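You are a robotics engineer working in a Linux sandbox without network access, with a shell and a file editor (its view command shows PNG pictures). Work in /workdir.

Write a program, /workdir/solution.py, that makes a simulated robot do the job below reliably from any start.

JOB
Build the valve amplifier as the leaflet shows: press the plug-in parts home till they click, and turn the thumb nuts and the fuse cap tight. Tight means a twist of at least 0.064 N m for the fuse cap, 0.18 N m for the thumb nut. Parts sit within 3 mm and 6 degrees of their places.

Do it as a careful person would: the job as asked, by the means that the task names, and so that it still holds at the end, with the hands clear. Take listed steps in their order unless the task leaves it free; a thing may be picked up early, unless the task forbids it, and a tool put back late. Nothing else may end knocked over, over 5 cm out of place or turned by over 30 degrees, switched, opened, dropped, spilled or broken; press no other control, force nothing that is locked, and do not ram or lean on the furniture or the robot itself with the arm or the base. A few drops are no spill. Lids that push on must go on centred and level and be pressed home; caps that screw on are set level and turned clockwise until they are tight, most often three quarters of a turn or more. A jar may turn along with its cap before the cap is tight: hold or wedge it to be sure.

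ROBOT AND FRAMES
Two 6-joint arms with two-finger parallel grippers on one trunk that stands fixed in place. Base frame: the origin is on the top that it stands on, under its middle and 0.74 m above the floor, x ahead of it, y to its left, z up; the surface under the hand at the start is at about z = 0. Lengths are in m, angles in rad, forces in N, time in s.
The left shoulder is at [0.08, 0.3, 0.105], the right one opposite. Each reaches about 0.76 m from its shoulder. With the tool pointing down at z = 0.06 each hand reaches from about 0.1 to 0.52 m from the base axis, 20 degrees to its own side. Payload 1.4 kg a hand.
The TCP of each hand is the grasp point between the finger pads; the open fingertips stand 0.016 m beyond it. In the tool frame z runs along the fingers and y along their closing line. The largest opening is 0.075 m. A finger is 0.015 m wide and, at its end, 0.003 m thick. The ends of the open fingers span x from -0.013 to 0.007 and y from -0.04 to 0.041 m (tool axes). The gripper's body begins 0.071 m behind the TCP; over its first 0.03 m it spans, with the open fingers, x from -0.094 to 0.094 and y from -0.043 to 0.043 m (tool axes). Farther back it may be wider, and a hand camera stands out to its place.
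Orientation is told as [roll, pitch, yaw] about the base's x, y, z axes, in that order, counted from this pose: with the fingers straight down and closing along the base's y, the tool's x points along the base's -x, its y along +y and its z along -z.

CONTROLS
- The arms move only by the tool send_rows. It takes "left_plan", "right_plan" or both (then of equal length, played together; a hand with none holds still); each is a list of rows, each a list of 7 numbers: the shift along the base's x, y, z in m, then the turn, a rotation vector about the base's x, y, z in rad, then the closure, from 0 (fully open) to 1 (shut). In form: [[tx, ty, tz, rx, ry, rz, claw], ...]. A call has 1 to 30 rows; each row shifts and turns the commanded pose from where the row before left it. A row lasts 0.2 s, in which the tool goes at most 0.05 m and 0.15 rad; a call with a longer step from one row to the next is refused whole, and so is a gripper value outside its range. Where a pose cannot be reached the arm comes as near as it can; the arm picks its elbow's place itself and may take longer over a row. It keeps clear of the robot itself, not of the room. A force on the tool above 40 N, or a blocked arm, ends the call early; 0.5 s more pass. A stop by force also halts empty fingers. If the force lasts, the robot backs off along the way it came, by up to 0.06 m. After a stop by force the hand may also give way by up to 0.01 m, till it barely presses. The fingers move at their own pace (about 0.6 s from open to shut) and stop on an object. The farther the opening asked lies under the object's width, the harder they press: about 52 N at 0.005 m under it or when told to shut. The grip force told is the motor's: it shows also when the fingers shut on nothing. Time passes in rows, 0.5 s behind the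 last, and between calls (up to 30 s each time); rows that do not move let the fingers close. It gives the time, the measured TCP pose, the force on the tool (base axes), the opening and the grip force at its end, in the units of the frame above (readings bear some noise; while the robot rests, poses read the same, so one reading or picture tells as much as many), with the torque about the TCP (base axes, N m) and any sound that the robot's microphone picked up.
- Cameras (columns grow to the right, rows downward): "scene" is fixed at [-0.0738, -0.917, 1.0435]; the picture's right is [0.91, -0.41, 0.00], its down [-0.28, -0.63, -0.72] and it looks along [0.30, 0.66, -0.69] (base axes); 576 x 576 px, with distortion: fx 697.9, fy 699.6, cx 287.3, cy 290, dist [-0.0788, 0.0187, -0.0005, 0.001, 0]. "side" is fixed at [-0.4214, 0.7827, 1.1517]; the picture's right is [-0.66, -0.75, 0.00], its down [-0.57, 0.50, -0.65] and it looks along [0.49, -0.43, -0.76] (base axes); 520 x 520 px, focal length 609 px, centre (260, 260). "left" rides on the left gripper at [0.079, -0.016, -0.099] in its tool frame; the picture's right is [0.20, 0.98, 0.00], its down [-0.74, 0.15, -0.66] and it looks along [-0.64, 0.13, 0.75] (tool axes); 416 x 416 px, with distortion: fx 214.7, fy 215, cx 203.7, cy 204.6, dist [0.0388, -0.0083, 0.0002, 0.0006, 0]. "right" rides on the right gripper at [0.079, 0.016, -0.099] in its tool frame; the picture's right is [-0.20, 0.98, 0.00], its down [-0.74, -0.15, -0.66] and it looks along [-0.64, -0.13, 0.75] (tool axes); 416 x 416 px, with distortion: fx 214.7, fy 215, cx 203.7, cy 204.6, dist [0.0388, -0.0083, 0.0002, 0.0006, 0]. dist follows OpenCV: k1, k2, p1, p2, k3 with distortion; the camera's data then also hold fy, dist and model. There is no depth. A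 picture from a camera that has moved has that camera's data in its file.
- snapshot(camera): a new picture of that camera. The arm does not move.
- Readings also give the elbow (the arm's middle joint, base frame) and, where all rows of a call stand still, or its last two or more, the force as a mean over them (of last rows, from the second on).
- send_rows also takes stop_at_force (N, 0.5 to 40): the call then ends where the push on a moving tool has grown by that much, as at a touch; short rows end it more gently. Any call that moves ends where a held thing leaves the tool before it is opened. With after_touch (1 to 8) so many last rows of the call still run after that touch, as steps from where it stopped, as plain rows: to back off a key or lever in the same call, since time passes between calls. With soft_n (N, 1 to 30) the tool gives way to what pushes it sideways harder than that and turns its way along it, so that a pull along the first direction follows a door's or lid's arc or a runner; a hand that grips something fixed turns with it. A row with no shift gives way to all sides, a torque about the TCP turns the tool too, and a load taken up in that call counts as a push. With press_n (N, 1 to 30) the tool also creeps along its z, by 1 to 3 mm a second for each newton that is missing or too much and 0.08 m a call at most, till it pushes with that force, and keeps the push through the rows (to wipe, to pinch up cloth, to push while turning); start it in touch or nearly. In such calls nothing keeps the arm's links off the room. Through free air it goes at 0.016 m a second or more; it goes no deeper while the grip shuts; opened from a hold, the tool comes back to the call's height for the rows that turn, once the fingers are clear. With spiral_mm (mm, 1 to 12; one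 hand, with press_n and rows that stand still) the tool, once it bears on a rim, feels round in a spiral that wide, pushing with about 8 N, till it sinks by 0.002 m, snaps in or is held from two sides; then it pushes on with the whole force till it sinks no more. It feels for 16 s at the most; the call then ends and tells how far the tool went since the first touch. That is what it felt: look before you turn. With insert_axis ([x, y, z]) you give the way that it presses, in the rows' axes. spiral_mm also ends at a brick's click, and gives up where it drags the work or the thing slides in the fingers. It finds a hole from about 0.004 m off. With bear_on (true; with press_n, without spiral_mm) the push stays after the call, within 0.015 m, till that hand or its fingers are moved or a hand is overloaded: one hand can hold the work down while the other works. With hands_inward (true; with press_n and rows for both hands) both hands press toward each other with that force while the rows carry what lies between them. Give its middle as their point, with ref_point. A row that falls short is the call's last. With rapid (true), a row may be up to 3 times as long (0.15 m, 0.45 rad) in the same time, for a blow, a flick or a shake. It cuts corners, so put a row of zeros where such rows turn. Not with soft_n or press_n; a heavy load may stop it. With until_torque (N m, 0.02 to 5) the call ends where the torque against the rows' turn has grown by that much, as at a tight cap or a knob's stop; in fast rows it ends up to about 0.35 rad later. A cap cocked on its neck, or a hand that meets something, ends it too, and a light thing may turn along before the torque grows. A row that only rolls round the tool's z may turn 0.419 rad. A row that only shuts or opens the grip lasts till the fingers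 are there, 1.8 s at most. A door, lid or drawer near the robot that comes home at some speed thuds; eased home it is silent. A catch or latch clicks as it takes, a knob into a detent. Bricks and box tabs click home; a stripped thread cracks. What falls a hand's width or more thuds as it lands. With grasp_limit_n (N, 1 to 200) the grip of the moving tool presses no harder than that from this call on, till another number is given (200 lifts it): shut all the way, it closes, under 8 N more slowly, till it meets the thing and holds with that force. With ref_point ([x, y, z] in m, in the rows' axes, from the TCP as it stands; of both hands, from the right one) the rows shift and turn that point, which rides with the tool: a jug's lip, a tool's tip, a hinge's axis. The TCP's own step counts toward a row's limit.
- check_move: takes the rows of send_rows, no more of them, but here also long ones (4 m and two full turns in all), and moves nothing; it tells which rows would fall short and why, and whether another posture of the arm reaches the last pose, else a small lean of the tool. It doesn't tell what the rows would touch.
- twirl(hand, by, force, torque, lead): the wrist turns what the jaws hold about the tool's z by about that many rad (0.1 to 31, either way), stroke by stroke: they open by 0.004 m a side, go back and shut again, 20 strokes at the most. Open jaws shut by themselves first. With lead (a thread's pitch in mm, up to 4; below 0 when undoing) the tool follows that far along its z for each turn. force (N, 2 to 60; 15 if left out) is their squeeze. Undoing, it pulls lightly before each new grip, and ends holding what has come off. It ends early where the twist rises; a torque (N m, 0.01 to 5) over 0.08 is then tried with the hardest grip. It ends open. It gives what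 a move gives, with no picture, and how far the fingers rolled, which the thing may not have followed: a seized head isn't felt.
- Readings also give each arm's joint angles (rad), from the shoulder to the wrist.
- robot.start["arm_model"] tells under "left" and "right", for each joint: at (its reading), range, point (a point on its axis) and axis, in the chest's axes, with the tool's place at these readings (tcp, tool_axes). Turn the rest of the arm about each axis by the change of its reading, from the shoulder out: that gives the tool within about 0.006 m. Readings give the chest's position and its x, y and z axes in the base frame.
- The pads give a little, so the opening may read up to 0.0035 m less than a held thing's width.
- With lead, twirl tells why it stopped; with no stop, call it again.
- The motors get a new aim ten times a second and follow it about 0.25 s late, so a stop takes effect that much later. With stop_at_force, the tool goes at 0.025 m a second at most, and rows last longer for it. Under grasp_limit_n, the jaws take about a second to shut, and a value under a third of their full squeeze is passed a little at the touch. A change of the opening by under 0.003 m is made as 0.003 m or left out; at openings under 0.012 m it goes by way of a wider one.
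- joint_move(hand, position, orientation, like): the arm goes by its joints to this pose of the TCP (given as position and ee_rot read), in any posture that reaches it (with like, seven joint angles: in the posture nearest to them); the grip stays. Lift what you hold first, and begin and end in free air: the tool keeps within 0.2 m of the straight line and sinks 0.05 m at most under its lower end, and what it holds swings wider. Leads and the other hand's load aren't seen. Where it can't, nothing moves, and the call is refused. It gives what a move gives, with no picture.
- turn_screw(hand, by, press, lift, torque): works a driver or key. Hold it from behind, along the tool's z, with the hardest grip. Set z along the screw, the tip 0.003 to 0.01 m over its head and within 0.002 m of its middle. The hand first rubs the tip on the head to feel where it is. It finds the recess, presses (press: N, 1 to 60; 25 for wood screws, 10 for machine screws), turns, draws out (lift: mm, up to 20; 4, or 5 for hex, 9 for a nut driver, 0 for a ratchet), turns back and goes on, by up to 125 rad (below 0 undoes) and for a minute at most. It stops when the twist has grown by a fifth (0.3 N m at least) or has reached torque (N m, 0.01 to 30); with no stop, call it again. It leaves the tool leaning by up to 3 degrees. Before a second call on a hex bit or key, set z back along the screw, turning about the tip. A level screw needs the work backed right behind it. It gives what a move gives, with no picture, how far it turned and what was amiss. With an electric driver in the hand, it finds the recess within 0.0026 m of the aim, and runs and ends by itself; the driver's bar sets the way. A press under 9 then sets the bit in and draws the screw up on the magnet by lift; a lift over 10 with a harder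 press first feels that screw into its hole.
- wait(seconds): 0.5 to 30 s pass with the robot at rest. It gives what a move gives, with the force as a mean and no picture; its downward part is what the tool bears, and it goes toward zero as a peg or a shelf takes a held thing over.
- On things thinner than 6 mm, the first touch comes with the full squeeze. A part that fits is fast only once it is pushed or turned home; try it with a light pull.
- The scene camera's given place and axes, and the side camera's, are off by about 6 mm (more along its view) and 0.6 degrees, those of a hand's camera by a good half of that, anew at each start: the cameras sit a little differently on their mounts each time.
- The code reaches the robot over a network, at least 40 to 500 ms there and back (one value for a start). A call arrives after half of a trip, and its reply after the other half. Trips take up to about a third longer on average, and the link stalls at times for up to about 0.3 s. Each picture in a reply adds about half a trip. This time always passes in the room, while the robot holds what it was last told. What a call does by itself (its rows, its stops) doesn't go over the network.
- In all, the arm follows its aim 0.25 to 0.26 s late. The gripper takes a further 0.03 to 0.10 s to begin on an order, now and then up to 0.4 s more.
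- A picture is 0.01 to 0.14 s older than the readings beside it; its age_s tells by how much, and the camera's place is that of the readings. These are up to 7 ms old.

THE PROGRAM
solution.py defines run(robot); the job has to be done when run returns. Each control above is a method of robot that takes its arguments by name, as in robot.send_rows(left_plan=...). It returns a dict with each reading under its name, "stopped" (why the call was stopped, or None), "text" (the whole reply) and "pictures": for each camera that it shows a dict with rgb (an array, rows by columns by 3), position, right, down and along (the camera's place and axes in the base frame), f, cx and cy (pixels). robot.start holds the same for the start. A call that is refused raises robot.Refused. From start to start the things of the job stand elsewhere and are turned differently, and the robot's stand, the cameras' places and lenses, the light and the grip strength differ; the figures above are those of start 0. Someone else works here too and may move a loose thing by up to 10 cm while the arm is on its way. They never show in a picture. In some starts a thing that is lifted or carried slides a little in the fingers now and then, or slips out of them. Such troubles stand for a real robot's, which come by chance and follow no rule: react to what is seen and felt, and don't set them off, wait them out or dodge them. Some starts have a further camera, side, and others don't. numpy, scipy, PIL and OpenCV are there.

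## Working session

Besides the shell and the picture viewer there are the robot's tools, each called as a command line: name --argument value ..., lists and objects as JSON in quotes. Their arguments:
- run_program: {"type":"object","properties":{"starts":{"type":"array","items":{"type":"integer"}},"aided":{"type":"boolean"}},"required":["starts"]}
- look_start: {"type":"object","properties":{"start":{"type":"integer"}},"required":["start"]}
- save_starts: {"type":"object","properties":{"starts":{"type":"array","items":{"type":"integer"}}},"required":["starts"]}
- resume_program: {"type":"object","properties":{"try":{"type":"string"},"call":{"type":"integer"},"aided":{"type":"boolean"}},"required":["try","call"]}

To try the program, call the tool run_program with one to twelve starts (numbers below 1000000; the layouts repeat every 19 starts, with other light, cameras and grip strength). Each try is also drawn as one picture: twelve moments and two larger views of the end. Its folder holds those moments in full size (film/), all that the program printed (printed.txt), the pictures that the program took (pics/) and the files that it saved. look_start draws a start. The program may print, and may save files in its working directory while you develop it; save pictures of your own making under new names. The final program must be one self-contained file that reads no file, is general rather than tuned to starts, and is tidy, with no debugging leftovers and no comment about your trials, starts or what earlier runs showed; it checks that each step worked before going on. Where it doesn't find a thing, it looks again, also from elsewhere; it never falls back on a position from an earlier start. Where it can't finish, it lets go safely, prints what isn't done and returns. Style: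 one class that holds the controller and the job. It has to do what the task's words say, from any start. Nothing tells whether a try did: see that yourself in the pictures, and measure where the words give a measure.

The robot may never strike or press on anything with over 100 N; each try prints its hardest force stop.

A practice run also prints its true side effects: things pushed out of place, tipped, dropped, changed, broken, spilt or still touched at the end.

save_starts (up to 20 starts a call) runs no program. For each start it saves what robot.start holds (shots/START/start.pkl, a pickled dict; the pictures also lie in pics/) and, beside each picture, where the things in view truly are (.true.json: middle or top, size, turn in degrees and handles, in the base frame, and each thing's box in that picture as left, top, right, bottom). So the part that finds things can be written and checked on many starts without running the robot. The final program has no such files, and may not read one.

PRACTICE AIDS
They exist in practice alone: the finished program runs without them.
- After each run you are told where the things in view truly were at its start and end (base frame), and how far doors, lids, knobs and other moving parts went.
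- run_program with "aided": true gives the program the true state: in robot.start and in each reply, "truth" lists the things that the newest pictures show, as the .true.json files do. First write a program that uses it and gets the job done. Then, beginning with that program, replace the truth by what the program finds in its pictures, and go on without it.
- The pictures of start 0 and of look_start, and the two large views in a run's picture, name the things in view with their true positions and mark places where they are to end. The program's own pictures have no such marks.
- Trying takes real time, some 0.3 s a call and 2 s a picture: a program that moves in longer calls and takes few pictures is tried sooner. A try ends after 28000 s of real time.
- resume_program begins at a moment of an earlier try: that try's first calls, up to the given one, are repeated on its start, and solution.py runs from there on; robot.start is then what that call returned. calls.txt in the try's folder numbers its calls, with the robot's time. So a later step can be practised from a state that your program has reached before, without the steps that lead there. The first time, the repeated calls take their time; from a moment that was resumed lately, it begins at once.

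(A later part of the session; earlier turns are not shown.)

```bash
cd /workdir; cat src/00_head* src/10_geometry* src/20_things*
```

```text
"""Builds the valve amplifier of the leaflet with two arms."""
import functools
import itertools
import math
from types import SimpleNamespace as Record

import cv2
import numpy as np
from scipy.spatial.distance import cdist
from scipy.spatial.transform import Rotation

MM = .001
DEG = math.pi / 180

# ---------------------------------------------------------------- rigid motions

X, Y, Z = np.eye(3)


def pose(R=None, p=(0, 0, 0)):
    T = np.eye(4)
    if R is not None:
        T[:3, :3] = R
    T[:3, 3] = p
    return T


def shift(x=0., y=0., z=0.):
    return pose(None, (x, y, z))


def turn(axis, angle):
    return pose(cv2.Rodrigues(np.asarray(axis, float) * angle)[0])


def inverse(T):
    return pose(T[:3, :3].T, -T[:3, :3].T @ T[:3, 3])


def from_twist(d):
    """Pose from a rotation vector and a shift."""
    return pose(cv2.Rodrigues(np.array(d[:3], float))[0], d[3:])


def to_twist(T):
    return np.r_[Rotation.from_matrix(T[:3, :3]).as_rotvec(), T[:3, 3]]


def apply(T, points):
    return np.asarray(points) @ T[:3, :3].T + T[:3, 3]


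def unit(v):
    return v / (np.linalg.norm(v, axis=-1, keepdims=True) + 1e-12)


def along(axis, origin, side=X):
    """Pose at origin whose z is axis and whose x lies as near to side as it can."""
    z = unit(np.asarray(axis, float))
    y = np.cross(z, side)
    y = unit(y if np.linalg.norm(y) > .05 else np.cross(z, np.roll(side, 1)))
    return pose(np.c_[np.cross(y, z), y, z], origin)


def planar(x, y, yaw):
    return shift(x, y) @ turn(Z, yaw)


def angle_between(a, b):
    return math.acos(np.clip(unit(a) @ unit(b), -1, 1))


# ---------------------------------------------------------------- the arms

HANDS = ("left", "right")
OTHER = {"left": "right", "right": "left"}
SIDE = {"left": 1, "right": -1}
ROOT = {hand: np.array([.06, .3 * SIDE[hand], .105]) for hand in HANDS}
DOWN = pose(np.diag([-1., 1, -1]))      # the tool, fingers down, at no roll, pitch or yaw
UPPER_ARM, FOREARM, WRIST, CRANK = .264, .2522, .0737, .2402
TCP = shift(.044, 0, .1666)             # seen from the last joint
OPEN = .075
LIFT = .025                             # how far a part is lifted straight off what it lies on
# Joints: base turn, shoulder, elbow, wrist pitch, wrist swing, roll.
JOINT_AXES = np.array([Z, Y, Y, Y, -X, Z])
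JOINT_STEPS = np.array([[0, 0, 0], [.02, 0, 0], [0, 0, UPPER_ARM], [0, 0, FOREARM],
                        [0, 0, WRIST], [0, 0, 0]])
JOINT_ZERO = np.array([0, 0, -CRANK, CRANK, 0, 0])
LOWER = np.array([-2.3, -1.2, .45, -1.5, -1.3, -2.02])
UPPER = np.array([2.3, 1.9, 2.95, 1.52, 1.3, 2.02])
BACKLASH = np.array([1.7, .6, 0, 0, 1.2, .6]) * 1e-3
CROSS = np.array([np.cross(np.eye(3), axis) for axis in JOINT_AXES])


def link_frames(root, q):
    """Frames of the six links and of the tool for joint angles q (..., 6)."""
    angle = (np.asarray(q) + JOINT_ZERO)[..., None, None]
    steps = np.zeros(angle.shape[:-2] + (4, 4))
    steps[..., :3, :3] = np.eye(3) + np.sin(angle) * CROSS + (1 - np.cos(angle)) * (CROSS @ CROSS)
    steps[..., :3, 3] = JOINT_STEPS
    steps[..., 3, 3] = 1
    frames = [root @ steps[..., 0, :, :]]
    for j in range(1, 6):
        frames.append(frames[-1] @ steps[..., j, :, :])
    return np.stack(frames + [frames[-1] @ TCP], -3)


def joint_angles(root, T):
    """Elbow-up joint angles for tool poses T (..., 4, 4); NaN where out of reach."""
    T = inverse(root) @ T @ inverse(TCP)
    w, tool_x, tool_z = T[..., :3, 3], T[..., :3, 0], T[..., :3, 2]
    base = np.arctan2(w[..., 1], w[..., 0])
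    out = np.stack([np.cos(base), np.sin(base), 0 * base], -1)
    left = np.cross(Z, out)
    swing = np.arcsin(np.clip((tool_z * left).sum(-1), -1, 1))
    pitch = np.arctan2((tool_z * out).sum(-1), tool_z[..., 2]) % (2 * np.pi)
    a = np.hypot(w[..., 0], w[..., 1]) - .02 - WRIST * np.sin(pitch)
    b = w[..., 2] - WRIST * np.cos(pitch)
    c = (a * a + b * b - UPPER_ARM ** 2 - FOREARM ** 2) / (2 * UPPER_ARM * FOREARM)
    bend = np.arccos(np.where(abs(c) <= 1, c, np.nan))
    shoulder = np.arctan2(a, b) - np.arctan2(FOREARM * np.sin(bend), UPPER_ARM + FOREARM * c)
    zero_x = out * np.cos(pitch)[..., None] - Z * np.sin(pitch)[..., None]
    roll = np.arctan2((tool_x * np.cross(tool_z, zero_x)).sum(-1), (tool_x * zero_x).sum(-1))
    return np.stack([base, shoulder, bend + CRANK, pitch - shoulder - bend - CRANK, swing, roll], -1)


def joint_lines(frames):
    """Direction of, and a point on, each joint's axis."""
    return np.einsum("...jab,jb->...ja", frames[..., :6, :3, :3], JOINT_AXES), frames[..., :6, :3, 3]


def gravity_load(root, q):
    """Moment of the hand's weight about each joint, per newton."""
    frames = link_frames(root, q)
    axes, points = joint_lines(frames)
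    middle = frames[..., 5, :3, 3] + .04 * frames[..., 5, :3, 2]
    return (axes * np.cross(middle[..., None, :] - points, -Z)).sum(-1)


def joint_margin(q):
    """How far the nearest joint is from its limit; negative beyond it or out of reach."""
    return np.nan_to_num(np.minimum(q - LOWER, UPPER - q).min(-1), nan=-1)


# The robot as balls: rows of x, y, z, radius in mm.
FINGER_SECTIONS = [(13, -5, 5, 3.4), (7, -11, 6, 4.5), (0, -17, 6, 6), (-8, -25, 7, 8),  # z, x from,
                   (-17, -34, 7, 10.5), (-28, -45, 8, 14), (-41, -60, 9, 20), (-57, -94, 10, 26)]  # to, thickness


def finger_balls():
    balls = []
    for z, x0, x1, thick in FINGER_SECTIONS:
        count = int(np.clip((x1 - x0) / thick + 1, 3, 6))
        balls += [(x, thick / 2, z, thick / 2 + .5) for x in np.linspace(x0 + thick / 2, x1 - thick / 2, count)]
    return np.array(balls) * MM


def hand_balls(hand):
    y = -16 * SIDE[hand]
    palm = [(x, side, -80, 17) for x in (-80, -55, -30, -5) for side in (-29, 0, 29)]
    motor = [(-44, 0, z, 33) for z in (-105, -135, -165)] + [(-78, side, -102, 18) for side in (-15, 15)]
    camera = [(88, y, -106, 25)] + [(x, y * (x + 44) / 127, -134 + (x + 44) * .22, 12) for x in (0, 20, 40, 60)]
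    return np.array(palm + motor + camera) * MM


FINGER_BALLS = finger_balls()
HAND_BALLS = {hand: hand_balls(hand) for hand in HANDS}
LINK_BALLS = np.array([  # link, then a ball in its frame
    (0, 0, 0, -70, 48), (0, 10, 0, -35, 48), (1, 0, 0, 0, 52), (1, 0, 0, 50, 44), (1, 0, 0, 95, 40),
    (1, 0, 0, 135, 40), (1, 0, 0, 175, 40), (1, 0, 0, 215, 46), (2, 0, 0, 0, 56), (2, -50, 0, 10, 46),
    (2, -50, 0, 55, 46), (2, -40, 0, 95, 42), (2, -30, 0, 135, 40), (2, -18, 0, 175, 40), (2, -5, 0, 215, 40),
    (3, 0, 0, 0, 46), (3, -25, 0, 35, 38), (3, -62, 0, 74, 42)])


def robot_balls(hand, frames, width, load=None):
    """Centres (..., n, 3) and radii of the balls of an arm: links, hand, fingers, then the load."""
    finger = FINGER_BALLS + [0, width / 2, 0, 0]
    tool = np.vstack([HAND_BALLS[hand], finger, finger * [1, -1, 1, 1]] + ([] if load is None else [load]))
    links = frames[..., LINK_BALLS[:, 0], :3, :]
    on_links = np.einsum("...nab,nb->...na", links[..., :3], LINK_BALLS[:, 1:4] * MM) + links[..., 3]
    on_tool = tool[:, :3] @ np.swapaxes(frames[..., 6, :3, :3], -1, -2) + frames[..., 6, None, :3, 3]
    return np.concatenate([on_links, on_tool], -2), np.r_[LINK_BALLS[:, 4] * MM, tool[:, 3]]



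# ---------------------------------------------------------------- the things

COLOURS = dict(  # of the ends or the top, and of the sides
    mat=[(65, 90, 105)] * 2, plate=[(160, 150, 130)] * 2, red=[(95, 30, 25), (60, 22, 26)],
    white=[(215, 205, 175), (135, 125, 100)], brass=[(140, 120, 55), (105, 88, 38)],
    copper=[(170, 125, 50), (130, 92, 35)], steel=[(150, 140, 120), (115, 107, 90)],
    brown=[(60, 45, 33), (38, 32, 25)], black=[(36, 36, 31), (22, 22, 19)], gold=[(125, 100, 40), (62, 56, 29)],
    cream=[(155, 153, 125), (85, 88, 75)], scarlet=[(110, 40, 33), (50, 23, 25)], blue=[(32, 54, 98)] * 2,
    grey=[(46, 60, 67)] * 2, core=[(52, 53, 45)] * 2, pins=[(63, 68, 65)] * 2, tin=[(102, 104, 92)] * 2,
    orange=[(160, 90, 55), (110, 58, 35)], wood=[(150, 110, 60), (90, 66, 38)], paper=[(185, 175, 150)] * 2)


def shape(tubes=(), boxes=(), spacing=2):
    """A thing as tubes (x, y, inner and outer radius, foot, top, colour) and boxes (corner, corner, colour) in mm.

    Tubes of glass are solid but do not show.
    """
    shows = np.array([item[-1] != "glass" for item in tubes], bool)
    colours = [COLOURS[item[-1]] for item in list(tubes) + list(boxes) if item[-1] != "glass"]
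    tubes = np.array([item[:6] for item in tubes], float).reshape(-1, 6) * MM
    boxes = np.array([item[:2] for item in boxes], float).reshape(-1, 2, 3) * MM
    corners = [(x + s * r, y + s * r, z) for x, y, _, r, z0, z1 in tubes for s, z in ((-1, z0), (1, z1))]
    corners = np.vstack([np.reshape(corners, (-1, 3)), boxes.reshape(-1, 3)])
    low, high = corners.min(0), corners.max(0)
    return Record(solid=tubes, tubes=tubes[shows], boxes=boxes, colours=np.array(colours, float), spacing=spacing * MM,
                  middle=(low + high) / 2, half=(high - low) / 2)


def turned(*rings):
    """A round part from rings (inner and outer radius, foot, top, colour); its z points up once it is fitted."""
    return shape([(0, 0) + ring for ring in rings])


def valve(length):
    return turned((0, 6.5, 0, 13.5, "pins"), (0, 10.7, 7, length - 7, "glass"), (0, 7, length - 7, length, "glass"),
                  (0, 8.2, 13.5, length - 10, "core"), (0, 5.5, length - 10, length - 7, "core"))


PLATE = 52
BOTH = (-1, 1)
CHASSIS = shape(
    [tube for s in BOTH for tube in (
        (s * 88, -45, 0, 13.3, PLATE, 59, "white"), (s * 29.3, -45, 0, 13.3, PLATE, 59, "white"),
        (s * 62.2, 11.4, 18, 20, PLATE, 60.5, "brass"), (s * 118.4, 75.6, 0, 2.9, PLATE, 103.4, "steel"),
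        (s * 145.4, -45, 0, 5, PLATE, 89, "copper"), (s * 145.4, -45, 0, 3, 89, 103, "steel"),
        (s * 58.1, -91.9, 0, 3, PLATE, 65.2, "steel"))]
    + [(0, 11.4, 9.4, 16.9, PLATE, 62.9, "brown"), (-135.2, 11.4, 0, 6.7, PLATE, 71.8, "black")],
    [((-157.4, -107.2, PLATE - .1), (157.4, 107.2, PLATE), "plate"), ((-165, -115, 12), (165, 115, 48.5), "red"),
     ((-43.8, 49.4, PLATE), (43.8, 105.4, 108.5), "black")], spacing=4.5)

WELLS = [(-65, -30, 9.7), (0, -30, 7.4), (0, 30, 7.4), (65, -30, 7.4), (65, 30, 7.4)]
FUSE_IN_RACK = shift(-.065, .03, .008)
CRADLE = .014                                   # the height at which the guard lies on it
LEAFLET_LEAN = turn(Y, 30 * DEG)
TABLE = np.array([(-.09, -.65), (.8, .65)])     # about its middle

SHAPES = {
    "chassis": CHASSIS,
    "transformer": turned((3.4, 28, 0, 13, "black"), (3.4, 28, 13, 28.5, "gold"), (3.4, 28, 28.5, 42, "black")),
    "nut": turned((3.3, 7, 0, 3.5, "gold"), (3.3, 12.6, 3.5, 14, "gold"), (0, 3.3, 13.5, 13.6, "black")),
    "fuse": turned((0, 3, 0, 32, "cream")),
    "fuse cap": turned((0, 11.2, 0, 23.5, "scarlet")),
    "rectifier": turned((0, 9, 0, 11, "core"), (0, 16, 11, 27, "brown"), (0, 14.8, 27, 80, "glass"), (0, 9, 80, 88, "glass"),
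                        (0, 10.5, 27, 79, "core"), (0, 7, 79, 82, "core")),
    "capacitor": turned((0, 17, 0, 11, "blue"), (0, 17.6, 11, 51.8, "blue"), (0, 13.5, 51.8, 52, "grey")),
    "input valve": valve(54),
    "output valve": valve(77),
    "can": turned((12, 13.5, 0, 49, "tin"), (6, 13.5, 49, 50, "tin"), (0, 12, 1, 48.5, "black")),
    "guard": shape([], [((-158, -23, 0), (158, 23, 5), "orange")], spacing=4),
    "knob": turned((0, 13.7, 0, 17.5, "cream"), (0, 12.5, 17.5, 19, "cream"), (0, 8.8, 19, 19.2, "gold")),
    "rack": shape([(x, y, 0, r, 18, 18.1, "brown") for x, y, r in WELLS] + [(-65, 30, 4, 9.7, 18, 24, "wood")],
                  [((-95, -60, 0), (95, 60, 18), "wood")], spacing=4),
    "cradle": shape([], [((-65, -20, 0), (65, 20, 14), "wood")] + [((x - 6, y - 4, 0), (x + 6, y + 4, 22), "wood")
                                                                  for x in (-58, 58) for y in (-28, 28)]),
    "leaflet": shape([], [((0, -210, 0), (175, 210, 297), "paper")], spacing=8),
    "stand": shape([(0, 0, 0, 52, 0, 45, "black"), (0, 0, 0, 40, 45, 110, "black"), (-22, 0, 0, 38, 110, 200, "black"),
                    (-65, 0, 0, 45, 200, 330, "black"), (-140, 0, 0, 75, 330, 900, "black")],
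                   [((16, y - 104, 0), (104, y + 104, 4), "black") for y in (-300, 300)]),
    "bases": shape([], [((29, y - 108, 0), (91, y + 108, 53), "black") for y in (-300, 300)]),     # shunned by the arms
    "room": shape([], [((800, -900, 0), (900, 900, 900), "paper")] + [((-400, y - 50, 0), (900, y + 50, 900), "paper")
                                                                      for y in (-840, 840)]),
}


def part(width, hold, heights, sweep, places, fix=None, inset=0, glass=False, over=0):
    """How a part is fitted, in mm: its width; the TCP's height over its foot; the heights at which its foot meets its
    place, comes to rest, and is home; how far it is slid about to find the way in; its places on the chassis; and what
    makes it fast. A long part is taken off the mat at inset from its foot. Its foot travels at over, if that is given.
    """
    entry, rest, seat = np.array(heights) * MM
    return Record(width=width * MM, hold=hold * MM, entry=entry, rest=rest, seat=seat, sweep=sweep * MM,
                  places=np.array(places) * MM, fix=fix, inset=inset * MM, glass=glass, over=max(over * MM, entry))


def pair(x, y):
    return [(x, y), (-x, y)]


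PARTS = {
    "transformer": part(56, 23, (106, 52, 52), 2.5, pair(118.4, 75.6)),
    "nut": part(25, 19, (106, 100, 94), 2.5, pair(118.4, 75.6) + pair(145.4, -45), "screw"),
    "fuse": part(6, 38, (71.8, 52, 52), 2.5, [(-135.2, 11.4)], inset=7),
    "fuse cap": part(22, 24, (72.5, 67, 64), 3, [(-135.2, 11.4)], "screw"),
    "rectifier": part(29.5, 48, (62.9, 53, 52), 3, [(0, 11.4)], "press", 19, True, 73),
    "capacitor": part(35, 42, (60.5, 53, 52), 3, pair(62.2, 11.4), "press", 15),
    "input valve": part(21, 41, (59, 54, 53), 4, pair(29.3, -45), "press", 14, True, 69),
    "output valve": part(21, 44, (59, 54, 53), 4, pair(88, -45), "press", 14, True, 69),
    "can": part(26.5, 41, (107, 59, 59), 2, pair(29.3, -45), "press", 13),
    "guard": part(46, 9, (109.5, 89, 89), 2.5, [(0, -45)], over=131),
    "knob": part(27, 21, (65.2, 54, 53), 3, pair(58.1, -91.9), "press"),
}
THREADS = {"nut": Record(pitch=MM, squeeze=45, torque=.25), "fuse cap": Record(pitch=MM, squeeze=30, torque=.12)}
ROUND = [kind for kind in PARTS if kind not in ("fuse", "guard")]      # the parts that stand or lie on the mat
STEPS = [(kind, number) for kind in PARTS for number in range(min(len(PARTS[kind].places), 2))]
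STEPS[-2:-2] = [("nut", 2), ("nut", 3)]


def thing(kind, T):
    return Record(kind=kind, shape=SHAPES[kind], T=T, fitted=False, known_end=kind == "fuse", gain=0., rivals=[])


def centre(item):
    return apply(item.T, item.shape.middle)


def lies(item):
    return abs(item.T[2, 2]) < .7


def clearing(kind):
    """How far the hand has to rise to be clear of a part that it has fitted."""
    return max(2 * SHAPES[kind].middle[2] - PARTS[kind].hold, 0) + .028


def solids_of(things):
    """Things as rounded boxes: the motion into each one's frame, its half sizes and its corner radius."""
    frames, sizes = [], []
    for item in things:
        into = inverse(item.T)
        for x, y, _, r, z0, z1 in item.shape.solid:
            frames.append(shift(-x, -y, -(z0 + z1) / 2) @ into)
            sizes.append((r, r, (z1 - z0) / 2, r))
        for low, high in item.shape.boxes:
            frames.append(shift(*-(low + high) / 2) @ into)
            sizes.append((*(high - low) / 2, 0))
    return Record(frames=np.reshape(frames, (-1, 4, 4)), sizes=np.reshape(sizes, (-1, 4)))


def gap_to_solids(centres, radii, solids, far=.05):
    """Distance of each ball from the nearest solid, up to far."""
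    flat, radii = centres.reshape(-1, 3), np.broadcast_to(radii, centres.shape[:-1]).ravel()
    gap = np.full(len(flat), far)
    if len(solids.sizes):
        middles = -np.einsum("nba,nb->na", solids.frames[:, :3, :3], solids.frames[:, :3, 3])
        ball, solid = np.nonzero(cdist(flat, middles) - np.linalg.norm(solids.sizes[:, :3], axis=1) < (far + radii)[:, None])
        frames, sizes = solids.frames[solid], solids.sizes[solid]
        out = abs(np.einsum("nab,nb->na", frames[:, :3, :3], flat[ball]) + frames[:, :3, 3]) - sizes[:, :3]
        side = np.hypot(*np.maximum(out[:, :2] + sizes[:, 3:], 0).T) - sizes[:, 3]
        np.minimum.at(gap, ball, np.hypot(np.maximum(side, 0), np.maximum(out[:, 2], 0)) - radii[ball])
    return gap.reshape(centres.shape[:-1])


def balls_of(item):
    """Balls (x, y, z, radius) that fill a part, in its own frame."""
    balls = []
    for _, _, _, r, z0, z1 in item.shape.solid:
        small = min(r, max((z1 - z0) / 2, 3 * MM))
        ring = [(0, 0)] if small > .7 * r else [((r - small) * math.cos(a), (r - small) * math.sin(a))
                                                for a in np.arange(8) * np.pi / 4]
        count = int(max(z1 - z0 - 2 * small, 0) / small + 1.9)
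        balls += [(x, y, z, small) for x, y in ring for z in np.linspace(z0 + small, z1 - small, count)]
    for low, high in item.shape.boxes:
        balls += [(x, y, (low[2] + high[2]) / 2, 5 * MM) for x in np.linspace(low[0] + 4 * MM, high[0] - 4 * MM, 22)
                  for y in (low[1] + 4 * MM, high[1] - 4 * MM)]
    return np.array(balls)
```

```bash
cd /workdir; cat src/30_vision* src/35_find*
```

```text
# ---------------------------------------------------------------- seeing


def lens_of(picture):
    f = np.array([picture["f"], picture.get("fy", picture["f"])], float)
    return Record(f=f, c=np.array([picture["cx"], picture["cy"]], float),
                  dist=np.array(picture.get("dist", [0] * 5), float))


def given_pose(picture):
    u, _, v = np.linalg.svd(np.array([picture["right"], picture["down"], picture["along"]], float).T)
    return pose(u @ v, picture["position"])


def project(lens, points):
    """Pixels of points in the camera's frame."""
    n = np.clip(points[..., :2] / np.maximum(points[..., 2:], 1e-3), -1.5, 1.5)
    x, y, r2 = n[..., 0], n[..., 1], (n * n).sum(-1)
    k1, k2, p1, p2, k3 = lens.dist
    g = 1 + r2 * (k1 + r2 * (k2 + r2 * k3))
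    return np.stack([x * g + 2 * p1 * x * y + p2 * (r2 + 2 * x * x),
                     y * g + p1 * (r2 + 2 * y * y) + 2 * p2 * x * y], -1) * lens.f + lens.c


def rays(lens, pixels):
    """Directions in the camera's frame, with z = 1."""
    K = np.array([[lens.f[0], 0, lens.c[0]], [0, lens.f[1], lens.c[1]], [0, 0, 1]])
    flat = cv2.undistortPoints(np.asarray(pixels, float).reshape(-1, 1, 2), K, lens.dist).reshape(-1, 2)
    return np.c_[flat, np.ones(len(flat))]


def sample(image, pixels):
    pixels = pixels.astype(np.float32)
    return cv2.remap(image, pixels[..., 0], pixels[..., 1], cv2.INTER_LINEAR, borderMode=cv2.BORDER_CONSTANT)


def free_of(lens, size, centres, radii):
    """Mask of the pixels that none of these balls, given in the camera's frame, hides."""
    steps = np.arange(size // 4) * 4 + 1.5
    directions = unit(rays(lens, np.stack(np.meshgrid(steps, steps), -1))).astype(np.float32)
    distance = np.linalg.norm(centres, axis=1)
    ahead = (distance > 1.6 * radii) & (centres[:, 2] > 0)
    limit = np.sqrt(1 - (radii[ahead] / distance[ahead]) ** 2).astype(np.float32)
    hidden = (directions @ unit(centres[ahead]).T.astype(np.float32) > limit).any(1)
    mask = cv2.resize((~hidden).reshape(len(steps), -1).astype(np.float32), (size, size)) > .7
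    return cv2.erode(mask.astype(np.uint8), np.ones((5, 5)), borderValue=0)


def seen_at(view, points):
    """Pixels of points, and whether they lie in the open part of the picture."""
    local = apply(inverse(view.T), points)
    pixels = project(view.lens, local)
    index = np.clip(pixels + .5, 0, len(view.mask) - 1).astype(int)
    return pixels, (local[..., 2] > .02) & (view.mask[index[..., 1], index[..., 0]] > 0)


def cast_shape(form, origin, d):
    """Where rays first meet a shape, and its colour there; all in the shape's frame."""
    d = np.where(abs(d) < 1e-9, 1e-9, d)
    x, y, inner, outer, z0, z1 = form.tubes.T
    ox, oy, dz = origin[0] - x, origin[1] - y, d[:, 2:]
    a = d[:, :1] ** 2 + d[:, 1:2] ** 2
    nearest = -(ox * d[:, :1] + oy * d[:, 1:2]) / a
    miss = ox * ox + oy * oy - a * nearest ** 2
    end = (np.where(dz < 0, z1, z0) - origin[2]) / dz
    r2 = miss + a * (end - nearest) ** 2
    ends, walls = np.where((r2 < outer ** 2) & (r2 >= inner ** 2), end, np.inf), np.inf
    for r, way in ((outer, -1), (inner, 1)):
        t = nearest + way * np.sqrt(np.maximum(r * r - miss, 0) / a)
        z = origin[2] + t * dz
        walls = np.minimum(walls, np.where((miss < r * r) & (z > z0) & (z < z1), t, np.inf))
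    t = (form.boxes - origin) / d[:, None, None]
    enter = t.min(2)
    first = np.where(enter.max(2) < t.max(2).min(2), enter.max(2), np.inf)
    flat = enter.argmax(2) == 2
    hits = np.hstack([ends, np.where(flat, first, np.inf), walls, np.where(flat, np.inf, first)])
    hits[hits <= 0] = np.inf
    return hits.min(1), np.vstack([form.colours[:, 0], form.colours[:, 1]])[hits.argmin(1)]


def cast(things, origin, d):
    """Depth and colour that rays meet among these things on the mat."""
    depth = np.where(d[:, 2] < 0, -origin[2] / np.minimum(d[:, 2], -1e-9), 9.)
    colour = np.tile(np.array(COLOURS["mat"][0], float), (len(d), 1))
    for item in things:
        to = centre(item) - origin
        near = np.nonzero(to @ to - np.maximum(unit(d) @ to, 0) ** 2 < item.shape.half @ item.shape.half)[0]
        if len(near):
            t, tint = cast_shape(item.shape, apply(inverse(item.T), origin), d[near] @ item.T[:3, :3])
            closer = t < depth[near]
            depth[near[closer]], colour[near[closer]] = t[closer], tint[closer]
    return depth, colour


def edges_of(form, eye):
    """Points on a shape's rims, corners and outlines as seen from eye, and their directions."""
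    points, directions = [], []

    def line(a, b):
        count = max(int(np.linalg.norm(b - a) / form.spacing), 1)
        points.append(a + np.outer((np.arange(count) + .5) / count, b - a))
        directions.append(np.tile(unit(b - a), (count, 1)))

    for x, y, inner, outer, z0, z1 in form.tubes:
        for r in (inner, outer) if inner else (outer,):
            a = np.linspace(0, 2 * np.pi, max(int(2 * np.pi * r / form.spacing), 8), endpoint=False)
            for z in (z0, z1):
                points.append(np.c_[x + r * np.cos(a), y + r * np.sin(a), z + 0 * a])
                directions.append(np.c_[-np.sin(a), np.cos(a), 0 * a])
        away = max(math.hypot(eye[0] - x, eye[1] - y), outer)
        for s in BOTH:
            a = math.atan2(eye[1] - y, eye[0] - x) + s * math.acos(outer / away)
            line(*[np.array([x + outer * math.cos(a), y + outer * math.sin(a), z]) for z in (z0, z1)])
    for box in form.boxes:
        for axis, corner in itertools.product(range(3), itertools.product((0, 1), repeat=3)):
            if corner[axis] == 0 and (corner[2] or box[1, 2] - box[0, 2] > MM):
                a = box[corner, (0, 1, 2)]
                line(a, a + (box[1] - box[0]) * np.eye(3)[axis])
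    return np.vstack(points), np.vstack(directions)


def expected_edges(view, item, others):
    """The edges of a thing that should show in a view, with the step in colour across each."""
    eye = view.T[:3, 3]
    points, directions = edges_of(item.shape, apply(inverse(item.T), eye))
    pixels, shown = seen_at(view, apply(item.T, points))
    points, directions, pixels = points[shown], directions[shown], pixels[shown]
    if not len(points):
        return None
    to_camera = inverse(view.T) @ item.T
    run = unit(project(view.lens, apply(to_camera, points + directions * 1e-4)) - pixels)
    across = np.c_[-run[:, 1], run[:, 0]]
    d = rays(view.lens, [pixels - across, pixels, pixels + across]) @ view.T[:3, :3].T
    depth, colour = cast([item] + others, eye, d)
    step = colour.reshape(3, -1, 3)[2] - colour.reshape(3, -1, 3)[0]
    keep = (depth.reshape(3, -1)[1] > apply(to_camera, points)[:, 2] - 1.5 * MM) & (np.linalg.norm(step, axis=1) > 25)
    return Record(points=points[keep], pixels=pixels[keep], across=across[keep], step=step[keep]) if keep.any() else None


def find_edges(view, edges, reach):
    """For each expected edge, the best match within reach pixels across it, and its weight."""
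    s = np.arange(-reach - 1, reach + 1.01, .5)
    profile = sample(view.image, edges.pixels[:, None] + s[:, None] * edges.across[:, None])
    change, s = profile[:, 2:] - profile[:, :-2], s[1:-1]
    g = np.einsum("nsk,nk->ns", change, unit(edges.step))
    g -= .5 * np.sqrt(np.maximum((change ** 2).sum(2) - g * g, 0))
    peak = (g[:, 1:-1] >= g[:, 2:]) & (g[:, 1:-1] > g[:, :-2])
    enough = .35 * np.linalg.norm(edges.step, axis=1)[:, None]
    score = np.where(peak, np.minimum(g[:, 1:-1], enough) * np.exp(-.5 * (s[1:-1] / reach) ** 2), 0)
    best, row = score.argmax(1) + 1, np.arange(len(g))
    before, at, after = g[row, best - 1], g[row, best], g[row, best + 1]
    offset = s[best] + .25 * (before - after) / np.minimum(before - 2 * at + after, -1e-6)
    found = score.max(1) > 2.5
    return edges.pixels + np.where(found, offset, 0)[:, None] * edges.across, np.clip(at / 12, 0, 1) * found


def fit_edges(item, views, others, pivot, spread, reaches=(6, 4, 2, 2)):
    """Lays a thing's edges on those in the views. It may turn and shift by about spread in the frame pivot.

    Gives the thing's pose, that motion, what the edges tell about it, their number and the share that fits.
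    """
    seat, motion = inverse(pivot) @ item.T, np.eye(4)
    prior = 1 / np.square(np.maximum(spread, 1e-7))
    told, share, count = np.zeros((6, 6)), 0, 0
    for reach in reaches:
        moved = Record(shape=item.shape, T=pivot @ motion @ seat)
        matches = [(view, edges, *find_edges(view, edges, reach)) for view in views
                   for edges in [expected_edges(view, moved, others)] if edges]
        for _ in range(3 if matches else 0):
            slopes, errors, weights = [], [], []
            for view, edges, pixels, weight in matches:
                to_camera = inverse(view.T) @ pivot
                points = apply(motion @ seat, edges.points)
                local = apply(to_camera, points)
                g = edges.across * view.lens.f / local[:, 2:]
                g = np.c_[g, -(g * local[:, :2]).sum(1) / local[:, 2]] @ to_camera[:3, :3]
                slopes.append(np.c_[np.cross(points, g), g])
                errors.append(((pixels - project(view.lens, local)) * edges.across).sum(1))
                weights.append(weight)
            J, e, w = np.vstack(slopes), np.concatenate(errors), np.concatenate(weights)
            share, count = ((w > 0) & (abs(e) < .8)).mean(), len(e)
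            w = w / (1 + (4 * e / reach) ** 2)
            told = J.T @ (J * w[:, None])
            motion = from_twist(np.linalg.solve(told + np.diag(prior), J.T @ (w * e) - prior * to_twist(motion))) @ motion
    return Record(T=pivot @ motion @ seat, motion=motion, told=told, share=share, count=count)


def search_edges(view, item, others, pivot, covariance, random):
    """A pose at which a thing's edges roughly meet the picture, among turns and shifts in the frame pivot."""
    T = item.T
    for blur in (5, 3.5, 2.5, 1.5):
        edges = expected_edges(view, Record(shape=item.shape, T=T), others)
        if not edges:
            break
        some = random.permutation(len(edges.points))[:300]
        points, across, step = apply(inverse(pivot) @ T, edges.points[some]), edges.across[some], edges.step[some]
        tries = random.multivariate_normal(np.zeros(6), covariance, 1200)
        moved = points @ Rotation.from_rotvec(tries[:, :3]).as_matrix().transpose(0, 2, 1) + tries[:, None, 3:]
        pixels = project(view.lens, apply(inverse(view.T) @ pivot, moved))
        smooth = cv2.GaussianBlur(view.image, (0, 0), blur)
        change = sample(smooth, pixels + blur * across) - sample(smooth, pixels - blur * across)
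        strength = np.clip((change * step).sum(-1) / (step * step).sum(-1), -.4, .4) * sample(view.mask, pixels)
        best = tries[np.argsort(-strength.mean(1))[:30]]
        T = pivot @ from_twist(best[:8].mean(0)) @ inverse(pivot) @ T
        covariance = np.cov(best.T)
    return T


def plane_grid(low, high, cell, z):
    """Points of a level grid; rows run along y and columns along x."""
    x, y = np.meshgrid(np.arange(low[0], high[0], cell), np.arange(low[1], high[1], cell))
    return np.stack([x, y, z + 0 * x], -1)


def chassis_guesses(view):
    """Likely poses of the chassis in a view from afar, by its pale plate, red rim and black transformer."""
    def features(rgb):
        level = np.log(rgb + 12.)
        return np.stack([level.mean(-1), 2 * (level[..., 0] - level[..., 1]), level[..., 1] - level[..., 2]], -1)

    cell, half = 5 * MM, 44
    grid = plane_grid((-.1, -.65), (.75, .65), cell, PLATE * MM)
    pixels, shown = seen_at(view, grid)
    top = features(sample(view.image, pixels)).astype(np.float32)
    top = np.where(shown[..., None], np.clip(top - np.median(top[shown], 0), -1, 1), 0).astype(np.float32)
    patch = plane_grid((-half * cell,) * 2, ((half + .5) * cell,) * 2, cell, 0).reshape(-1, 3)
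    eye = view.T[:3, 3] - (.32, 0, 0)
    found = []
    for yaw in np.arange(0, 360, 5) * DEG:
        _, colour = cast([thing("chassis", turn(Z, yaw))], eye, patch + PLATE * MM * Z - eye)
        model = (features(colour) - features(np.array(COLOURS["mat"][0]))).reshape(2 * half + 1, -1, 3)
        model = np.clip(model, -1, 1).astype(np.float32)
        score = cv2.matchTemplate(top, model - model.mean((0, 1)), cv2.TM_CCORR_NORMED)
        row, column = np.unravel_index(score.argmax(), score.shape)
        found.append((score.max(), *grid[row + half, column + half, :2], yaw))
    return [planar(*item[1:]) for item in sorted(found, reverse=True)[:4]]



# ---------------------------------------------------------------- telling things by their colours


def tints(rgb):
    """Brightness, redness against green, and greenness against blue, all on a log scale."""
    level = np.log(np.asarray(rgb, np.float32) + 12)
    return np.stack([level.mean(-1), level[..., 0] - level[..., 1], level[..., 1] - level[..., 2]], -1)


MAT = tints(COLOURS["mat"][0])


def mat_tint(image, mask, before):
    """The mat's tint in this picture, or the one from before where too little of it shows."""
    values = tints(image[::4, ::4][mask[::4, ::4] > 0])
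    values = values[(abs(values - MAT) < [.7, .2, .18]).all(1) & (values[:, 1:].sum(1) < -.05)]
    return np.median(values, 0) if len(values) > 300 else before


def tints_at(view, pixels):
    """Tints in a view, as they differ from the mat's; the glare on brass counts as brass."""
    rgb = sample(view.image, pixels)
    glare = (rgb[..., 1] > 200) & ((rgb[..., 2] < .8 * rgb[..., 1]) | (rgb[..., 0] > 235))
    return np.where(glare[..., None], tints(COLOURS["gold"][0]) - MAT, tints(rgb) - view.mat)


def warmth(tint):
    return tint[..., 1] + tint[..., 2]


def unlike_mat(tint):
    return abs(warmth(tint) - .04) > .18


def misfit(tint, colour):
    """How unlikely a surface of this colour is to show this tint."""
    usual = tints(colour) - MAT
    spread = np.float32([.35, .06, .07]) + np.float32([0, .15, .12]) * abs(usual)
    return np.log1p((((tint - usual) / spread) ** 2).sum(-1) / 3) + np.log(spread).sum(-1) / 3


def clarity(eyes, depth, spots):
    """How well things on these spots can be made out from these places, at these depths in the picture."""
    to = eyes - spots
    steep = to[..., 2] / np.linalg.norm(to, axis=-1)
    return np.minimum((.24 / np.maximum(depth, .1)) ** 2, 1) * np.minimum((steep / .75) ** 4, 1)


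def clarity_in(view, spots):
    return seen_at(view, spots)[1] * clarity(view.T[:3, 3], apply(inverse(view.T), spots)[..., 2], spots)


def without(view, things):
    """The view with these things masked out."""
    size = len(view.mask)
    steps = np.arange(size // 4) * 4 + 1.5
    d = rays(view.lens, np.stack(np.meshgrid(steps, steps), -1)) @ view.T[:3, :3].T
    bare = (cast(things, view.T[:3, 3], d)[1] == COLOURS["mat"][0]).all(1).reshape(len(steps), -1)
    bare = cv2.resize(cv2.erode(bare.astype(np.uint8), np.ones((3, 3))), (size, size), interpolation=cv2.INTER_NEAREST)
    return Record(**{**vars(view), "mask": view.mask * bare})


def votes(views, grid, test):
    """By how much the views agree (1) or deny (-1) that the tint at each point passes a test; 0 where none sees it."""
    yes, total = 0, .02
    for view in views:
        weight = clarity_in(view, grid)
        yes, total = yes + weight * (2 * test(tints_at(view, seen_at(view, grid)[0])) - 1), total + weight
    return (yes / total).astype(np.float32)


def best_rectangle(values, grid, size, yaws):
    """Where a rectangle covers the highest values with the lowest round it: how well it does, and its pose."""
    cell = grid[0, 1, 0] - grid[0, 0, 0]
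    half = int((np.hypot(*size) / 2 + .02) / cell)
    values = cv2.copyMakeBorder(values, *[half] * 4, cv2.BORDER_CONSTANT)
    patch = plane_grid((-half * cell,) * 2, ((half + .5) * cell,) * 2, cell, 0)
    found = []
    for yaw in yaws:
        beyond = (abs(apply(turn(Z, -yaw), patch)[..., :2]) - np.array(size) / 2).max(-1)
        model = (beyond < 0) / (beyond < 0).sum() - (abs(beyond - .008) < .008) / (abs(beyond - .008) < .008).sum()
        score = cv2.matchTemplate(values, model.astype(np.float32), cv2.TM_CCORR) / 2
        found.append((score.max(), *grid.reshape(-1, 3)[score.argmax(), :2], yaw))
    return max(found)[0], planar(*max(found)[1:])


def match_colours(item, views, others, reach=0., swing=0., fine=90):
    """Slides a thing by up to reach, and turns it by up to swing, to where the views show its colours best.

    Gives that pose, the area (mm2) by which it explains them better than the other things do alone,
    how much of that area falls on each mm2, and how much of it is in sight.
    """
    middle, radius = centre(item), np.linalg.norm(item.shape.half)
    steps = np.linspace(-reach, reach, 5) if reach else [0]
    motions = np.array([planar(x, y, yaw) for x in steps for y in steps for yaw in (np.linspace(-swing, swing, 3) if swing else [0])])
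    motions = pose(None, middle) @ motions @ pose(None, -middle)
    gains, area, seen, total = np.zeros(len(motions)), 1e-9, 0., 1e-9
    for view in views:
        eye = view.T[:3, 3]
        step = np.sqrt(np.prod(np.sort(item.shape.half)[1:]) / fine)
        plane = plane_grid((-1.1 * radius,) * 2, (1.1 * radius,) * 2, step, 0).reshape(-1, 3)
        d = apply(along(middle - eye, middle), plane) - eye
        depth, colour = cast([item], eye, d)
        d, depth, colour = (values[(colour != COLOURS["mat"][0]).any(1)] for values in (d, depth, colour))
        behind, background = cast(others, eye, d)
        pixels, shown = seen_at(view, (eye + d * depth[:, None]) @ motions[:, :3, :3].transpose(0, 2, 1) + motions[:, None, :3, 3])
        shown &= depth < behind + .01
        if shown.any():
            tint = tints_at(view, pixels)
            weight = clarity(eye, apply(inverse(view.T), middle)[2], middle) + .02
            gains += weight * (step / MM) ** 2 * (shown * (misfit(tint, background) - misfit(tint, colour))).sum(1)
            area += weight * (step / MM) ** 2 * shown.sum(1)
            seen, total = max(seen, shown.mean(1).max()), total + weight
    best = gains.argmax()
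    return Record(T=motions[best] @ item.T, gain=gains[best] / total, density=(gains / area)[best], seen=seen)


def blobs(odd, grid):
    """The patches inside the grid that are marked as odd, the largest first: each with its own piece of the grid."""
    count, labels = cv2.connectedComponents(cv2.morphologyEx(odd.astype(np.uint8), cv2.MORPH_OPEN, np.ones((3, 3))))
    found = []
    for label in range(1, count):
        x, y, width, height = cv2.boundingRect((labels == label).astype(np.uint8))
        piece = np.s_[max(y - 5, 0):y + height + 5, max(x - 5, 0):x + width + 5]
        area = (labels == label).sum() * (grid[0, 1, 0] - grid[0, 0, 0]) ** 2
        if area > 2e-4 and 0 < x < odd.shape[1] - width and 0 < y < odd.shape[0] - height:
            found.append(Record(grid=grid[piece], cells=labels[piece] == label, area=area))
    return sorted(found, key=lambda blob: -blob.area)


def resting_poses(kind, blob):
    """A round part on a blob, where there is room for it: standing, on its head, and lying either way."""
    radius, _, middle = SHAPES[kind].half
    values, poses = blob.cells.astype(np.float32), []
    score, T = best_rectangle(values, blob.grid, (1.7 * radius,) * 2, [0])
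    if score > .17:
        poses += [T, T @ shift(z=2 * middle) @ turn(X, np.pi)]
    score, T = best_rectangle(values, blob.grid, (2 * middle, 2 * radius), np.arange(0, 180, 10) * DEG)
    if score > .17:
        poses += [along(way * T[:3, 0], T[:3, 3] + radius * Z, Z) @ shift(z=-middle) for way in BOTH]
    return poses


def best_views(views, at, count=3):
    return sorted(views, key=lambda view: -clarity_in(view, at + .02 * np.array([X, Y, -X, -Y])).sum())[:count]


def refine(item, views, others, reaches=(.004, .0012)):
    """Moves a thing to where its colours match best, and gives the match."""
    for reach in reaches:
        match = match_colours(item, views, others, reach, 20 * reach * lies(item))
        item.T = match.T
    return match


def identify(blob, kinds, views, others):
    """The part, in its pose, that best explains what the views show at a blob, with its rivals of other kinds; or None."""
    views, solids, rough, fine = best_views(views, blob.grid[blob.cells].mean(0)), solids_of(others), [], []
    for kind in kinds:
        for T in resting_poses(kind, blob):
            item = thing(kind, T)
            odds = 1 if (lies(item) if item.shape.half[2] > .022 else T[2, 2] > .5) else .8
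            match = match_colours(item, views, others, .007, .15 * lies(item), 25)
            rough.append((match.gain * odds, odds, thing(kind, match.T)))
    for _, odds, item in sorted(rough, key=lambda entry: -entry[0])[:5]:
        match, balls = refine(item, views, others), balls_of(item)
        if match.density > .75 and match.seen > .6 and match.gain > 400:
            overlaps = gap_to_solids(apply(item.T, balls[:, :3]), balls[:, 3], solids).min() < -.005
            item.gain, item.density = match.gain * odds * (1 - .2 * overlaps), match.density
            fine.append(item)
    fine.sort(key=lambda item: -item.gain)
    if fine:
        fine[0].rivals = fine[1:]
        return fine[0]
    return None


def turned_round(item):
    """A lying part with its ends exchanged."""
    return thing(item.kind, pose(None, centre(item)) @ turn(Z, np.pi) @ pose(None, -centre(item)) @ item.T)


def top_look(kind, view, T):
    """How much the end of a valve or can, from which T's z points out, looks like its top: no pins, or a lid."""
    if kind == "can":
        a, r = np.meshgrid(np.arange(24) * np.pi / 12, np.array([1, 2.5, 4, 7.5, 9, 10]) * MM)
        face = tints_at(view, seen_at(view, apply(T, np.stack([r * np.cos(a), r * np.sin(a), 0 * a], -1)))[0])
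        hole, lid = np.median(face.reshape(2, -1, 3), 1)
        return lid[0] - (hole[0] + warmth(lid)) / 2
    T = along(T[:3, 2], T[:3, 3], view.T[:3, 3] - T[:3, 3])
    strip = plane_grid((-8 * MM, -12 * MM), (8 * MM, 0), MM / 2, 0)[..., [2, 0, 1]]
    level = tints(sample(view.image, seen_at(view, apply(T, strip))[0]))[..., 0]
    lengthwise, crosswise = (abs(v[4:] - 2 * v[2:-2] + v[:-4]).mean() + 1e-4 for v in (level, level.T))
    return math.log(lengthwise / crosswise)


def ends_of(item):
    """The foot and the top of a round part, as poses whose z points out of it."""
    return item.T @ turn(X, np.pi), item.T @ shift(z=2 * item.shape.middle[2])


def right_way_round(item, views, others):
    """How strongly views of its foot and of its top say that a lying part points as noted; negative for the other way."""
    if item.kind in ("can", "input valve", "output valve"):
        foot, top = (top_look(item.kind, view, T) for view, T in zip(views, ends_of(item)))
        return top - foot
    gains = [refine(either, views, others).gain for either in (item, turned_round(item))]
    return 3 * (gains[0] - gains[1]) / max(*gains, 500)


def table_middle(view):
    """The y of the table's middle, by the mat's colour in a view from afar."""
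    grid = plane_grid((TABLE[0, 0], -1.05), (TABLE[1, 0], 1.05), .01, 0)
    pixels, shown = seen_at(view, grid)
    rows = (shown * (.8 - unlike_mat(tints_at(view, pixels)))).sum(1)
    return grid[np.convolve(rows, np.ones(round(200 * TABLE[1, 1])), "valid").argmax(), 0, 1] + TABLE[1, 1]
```

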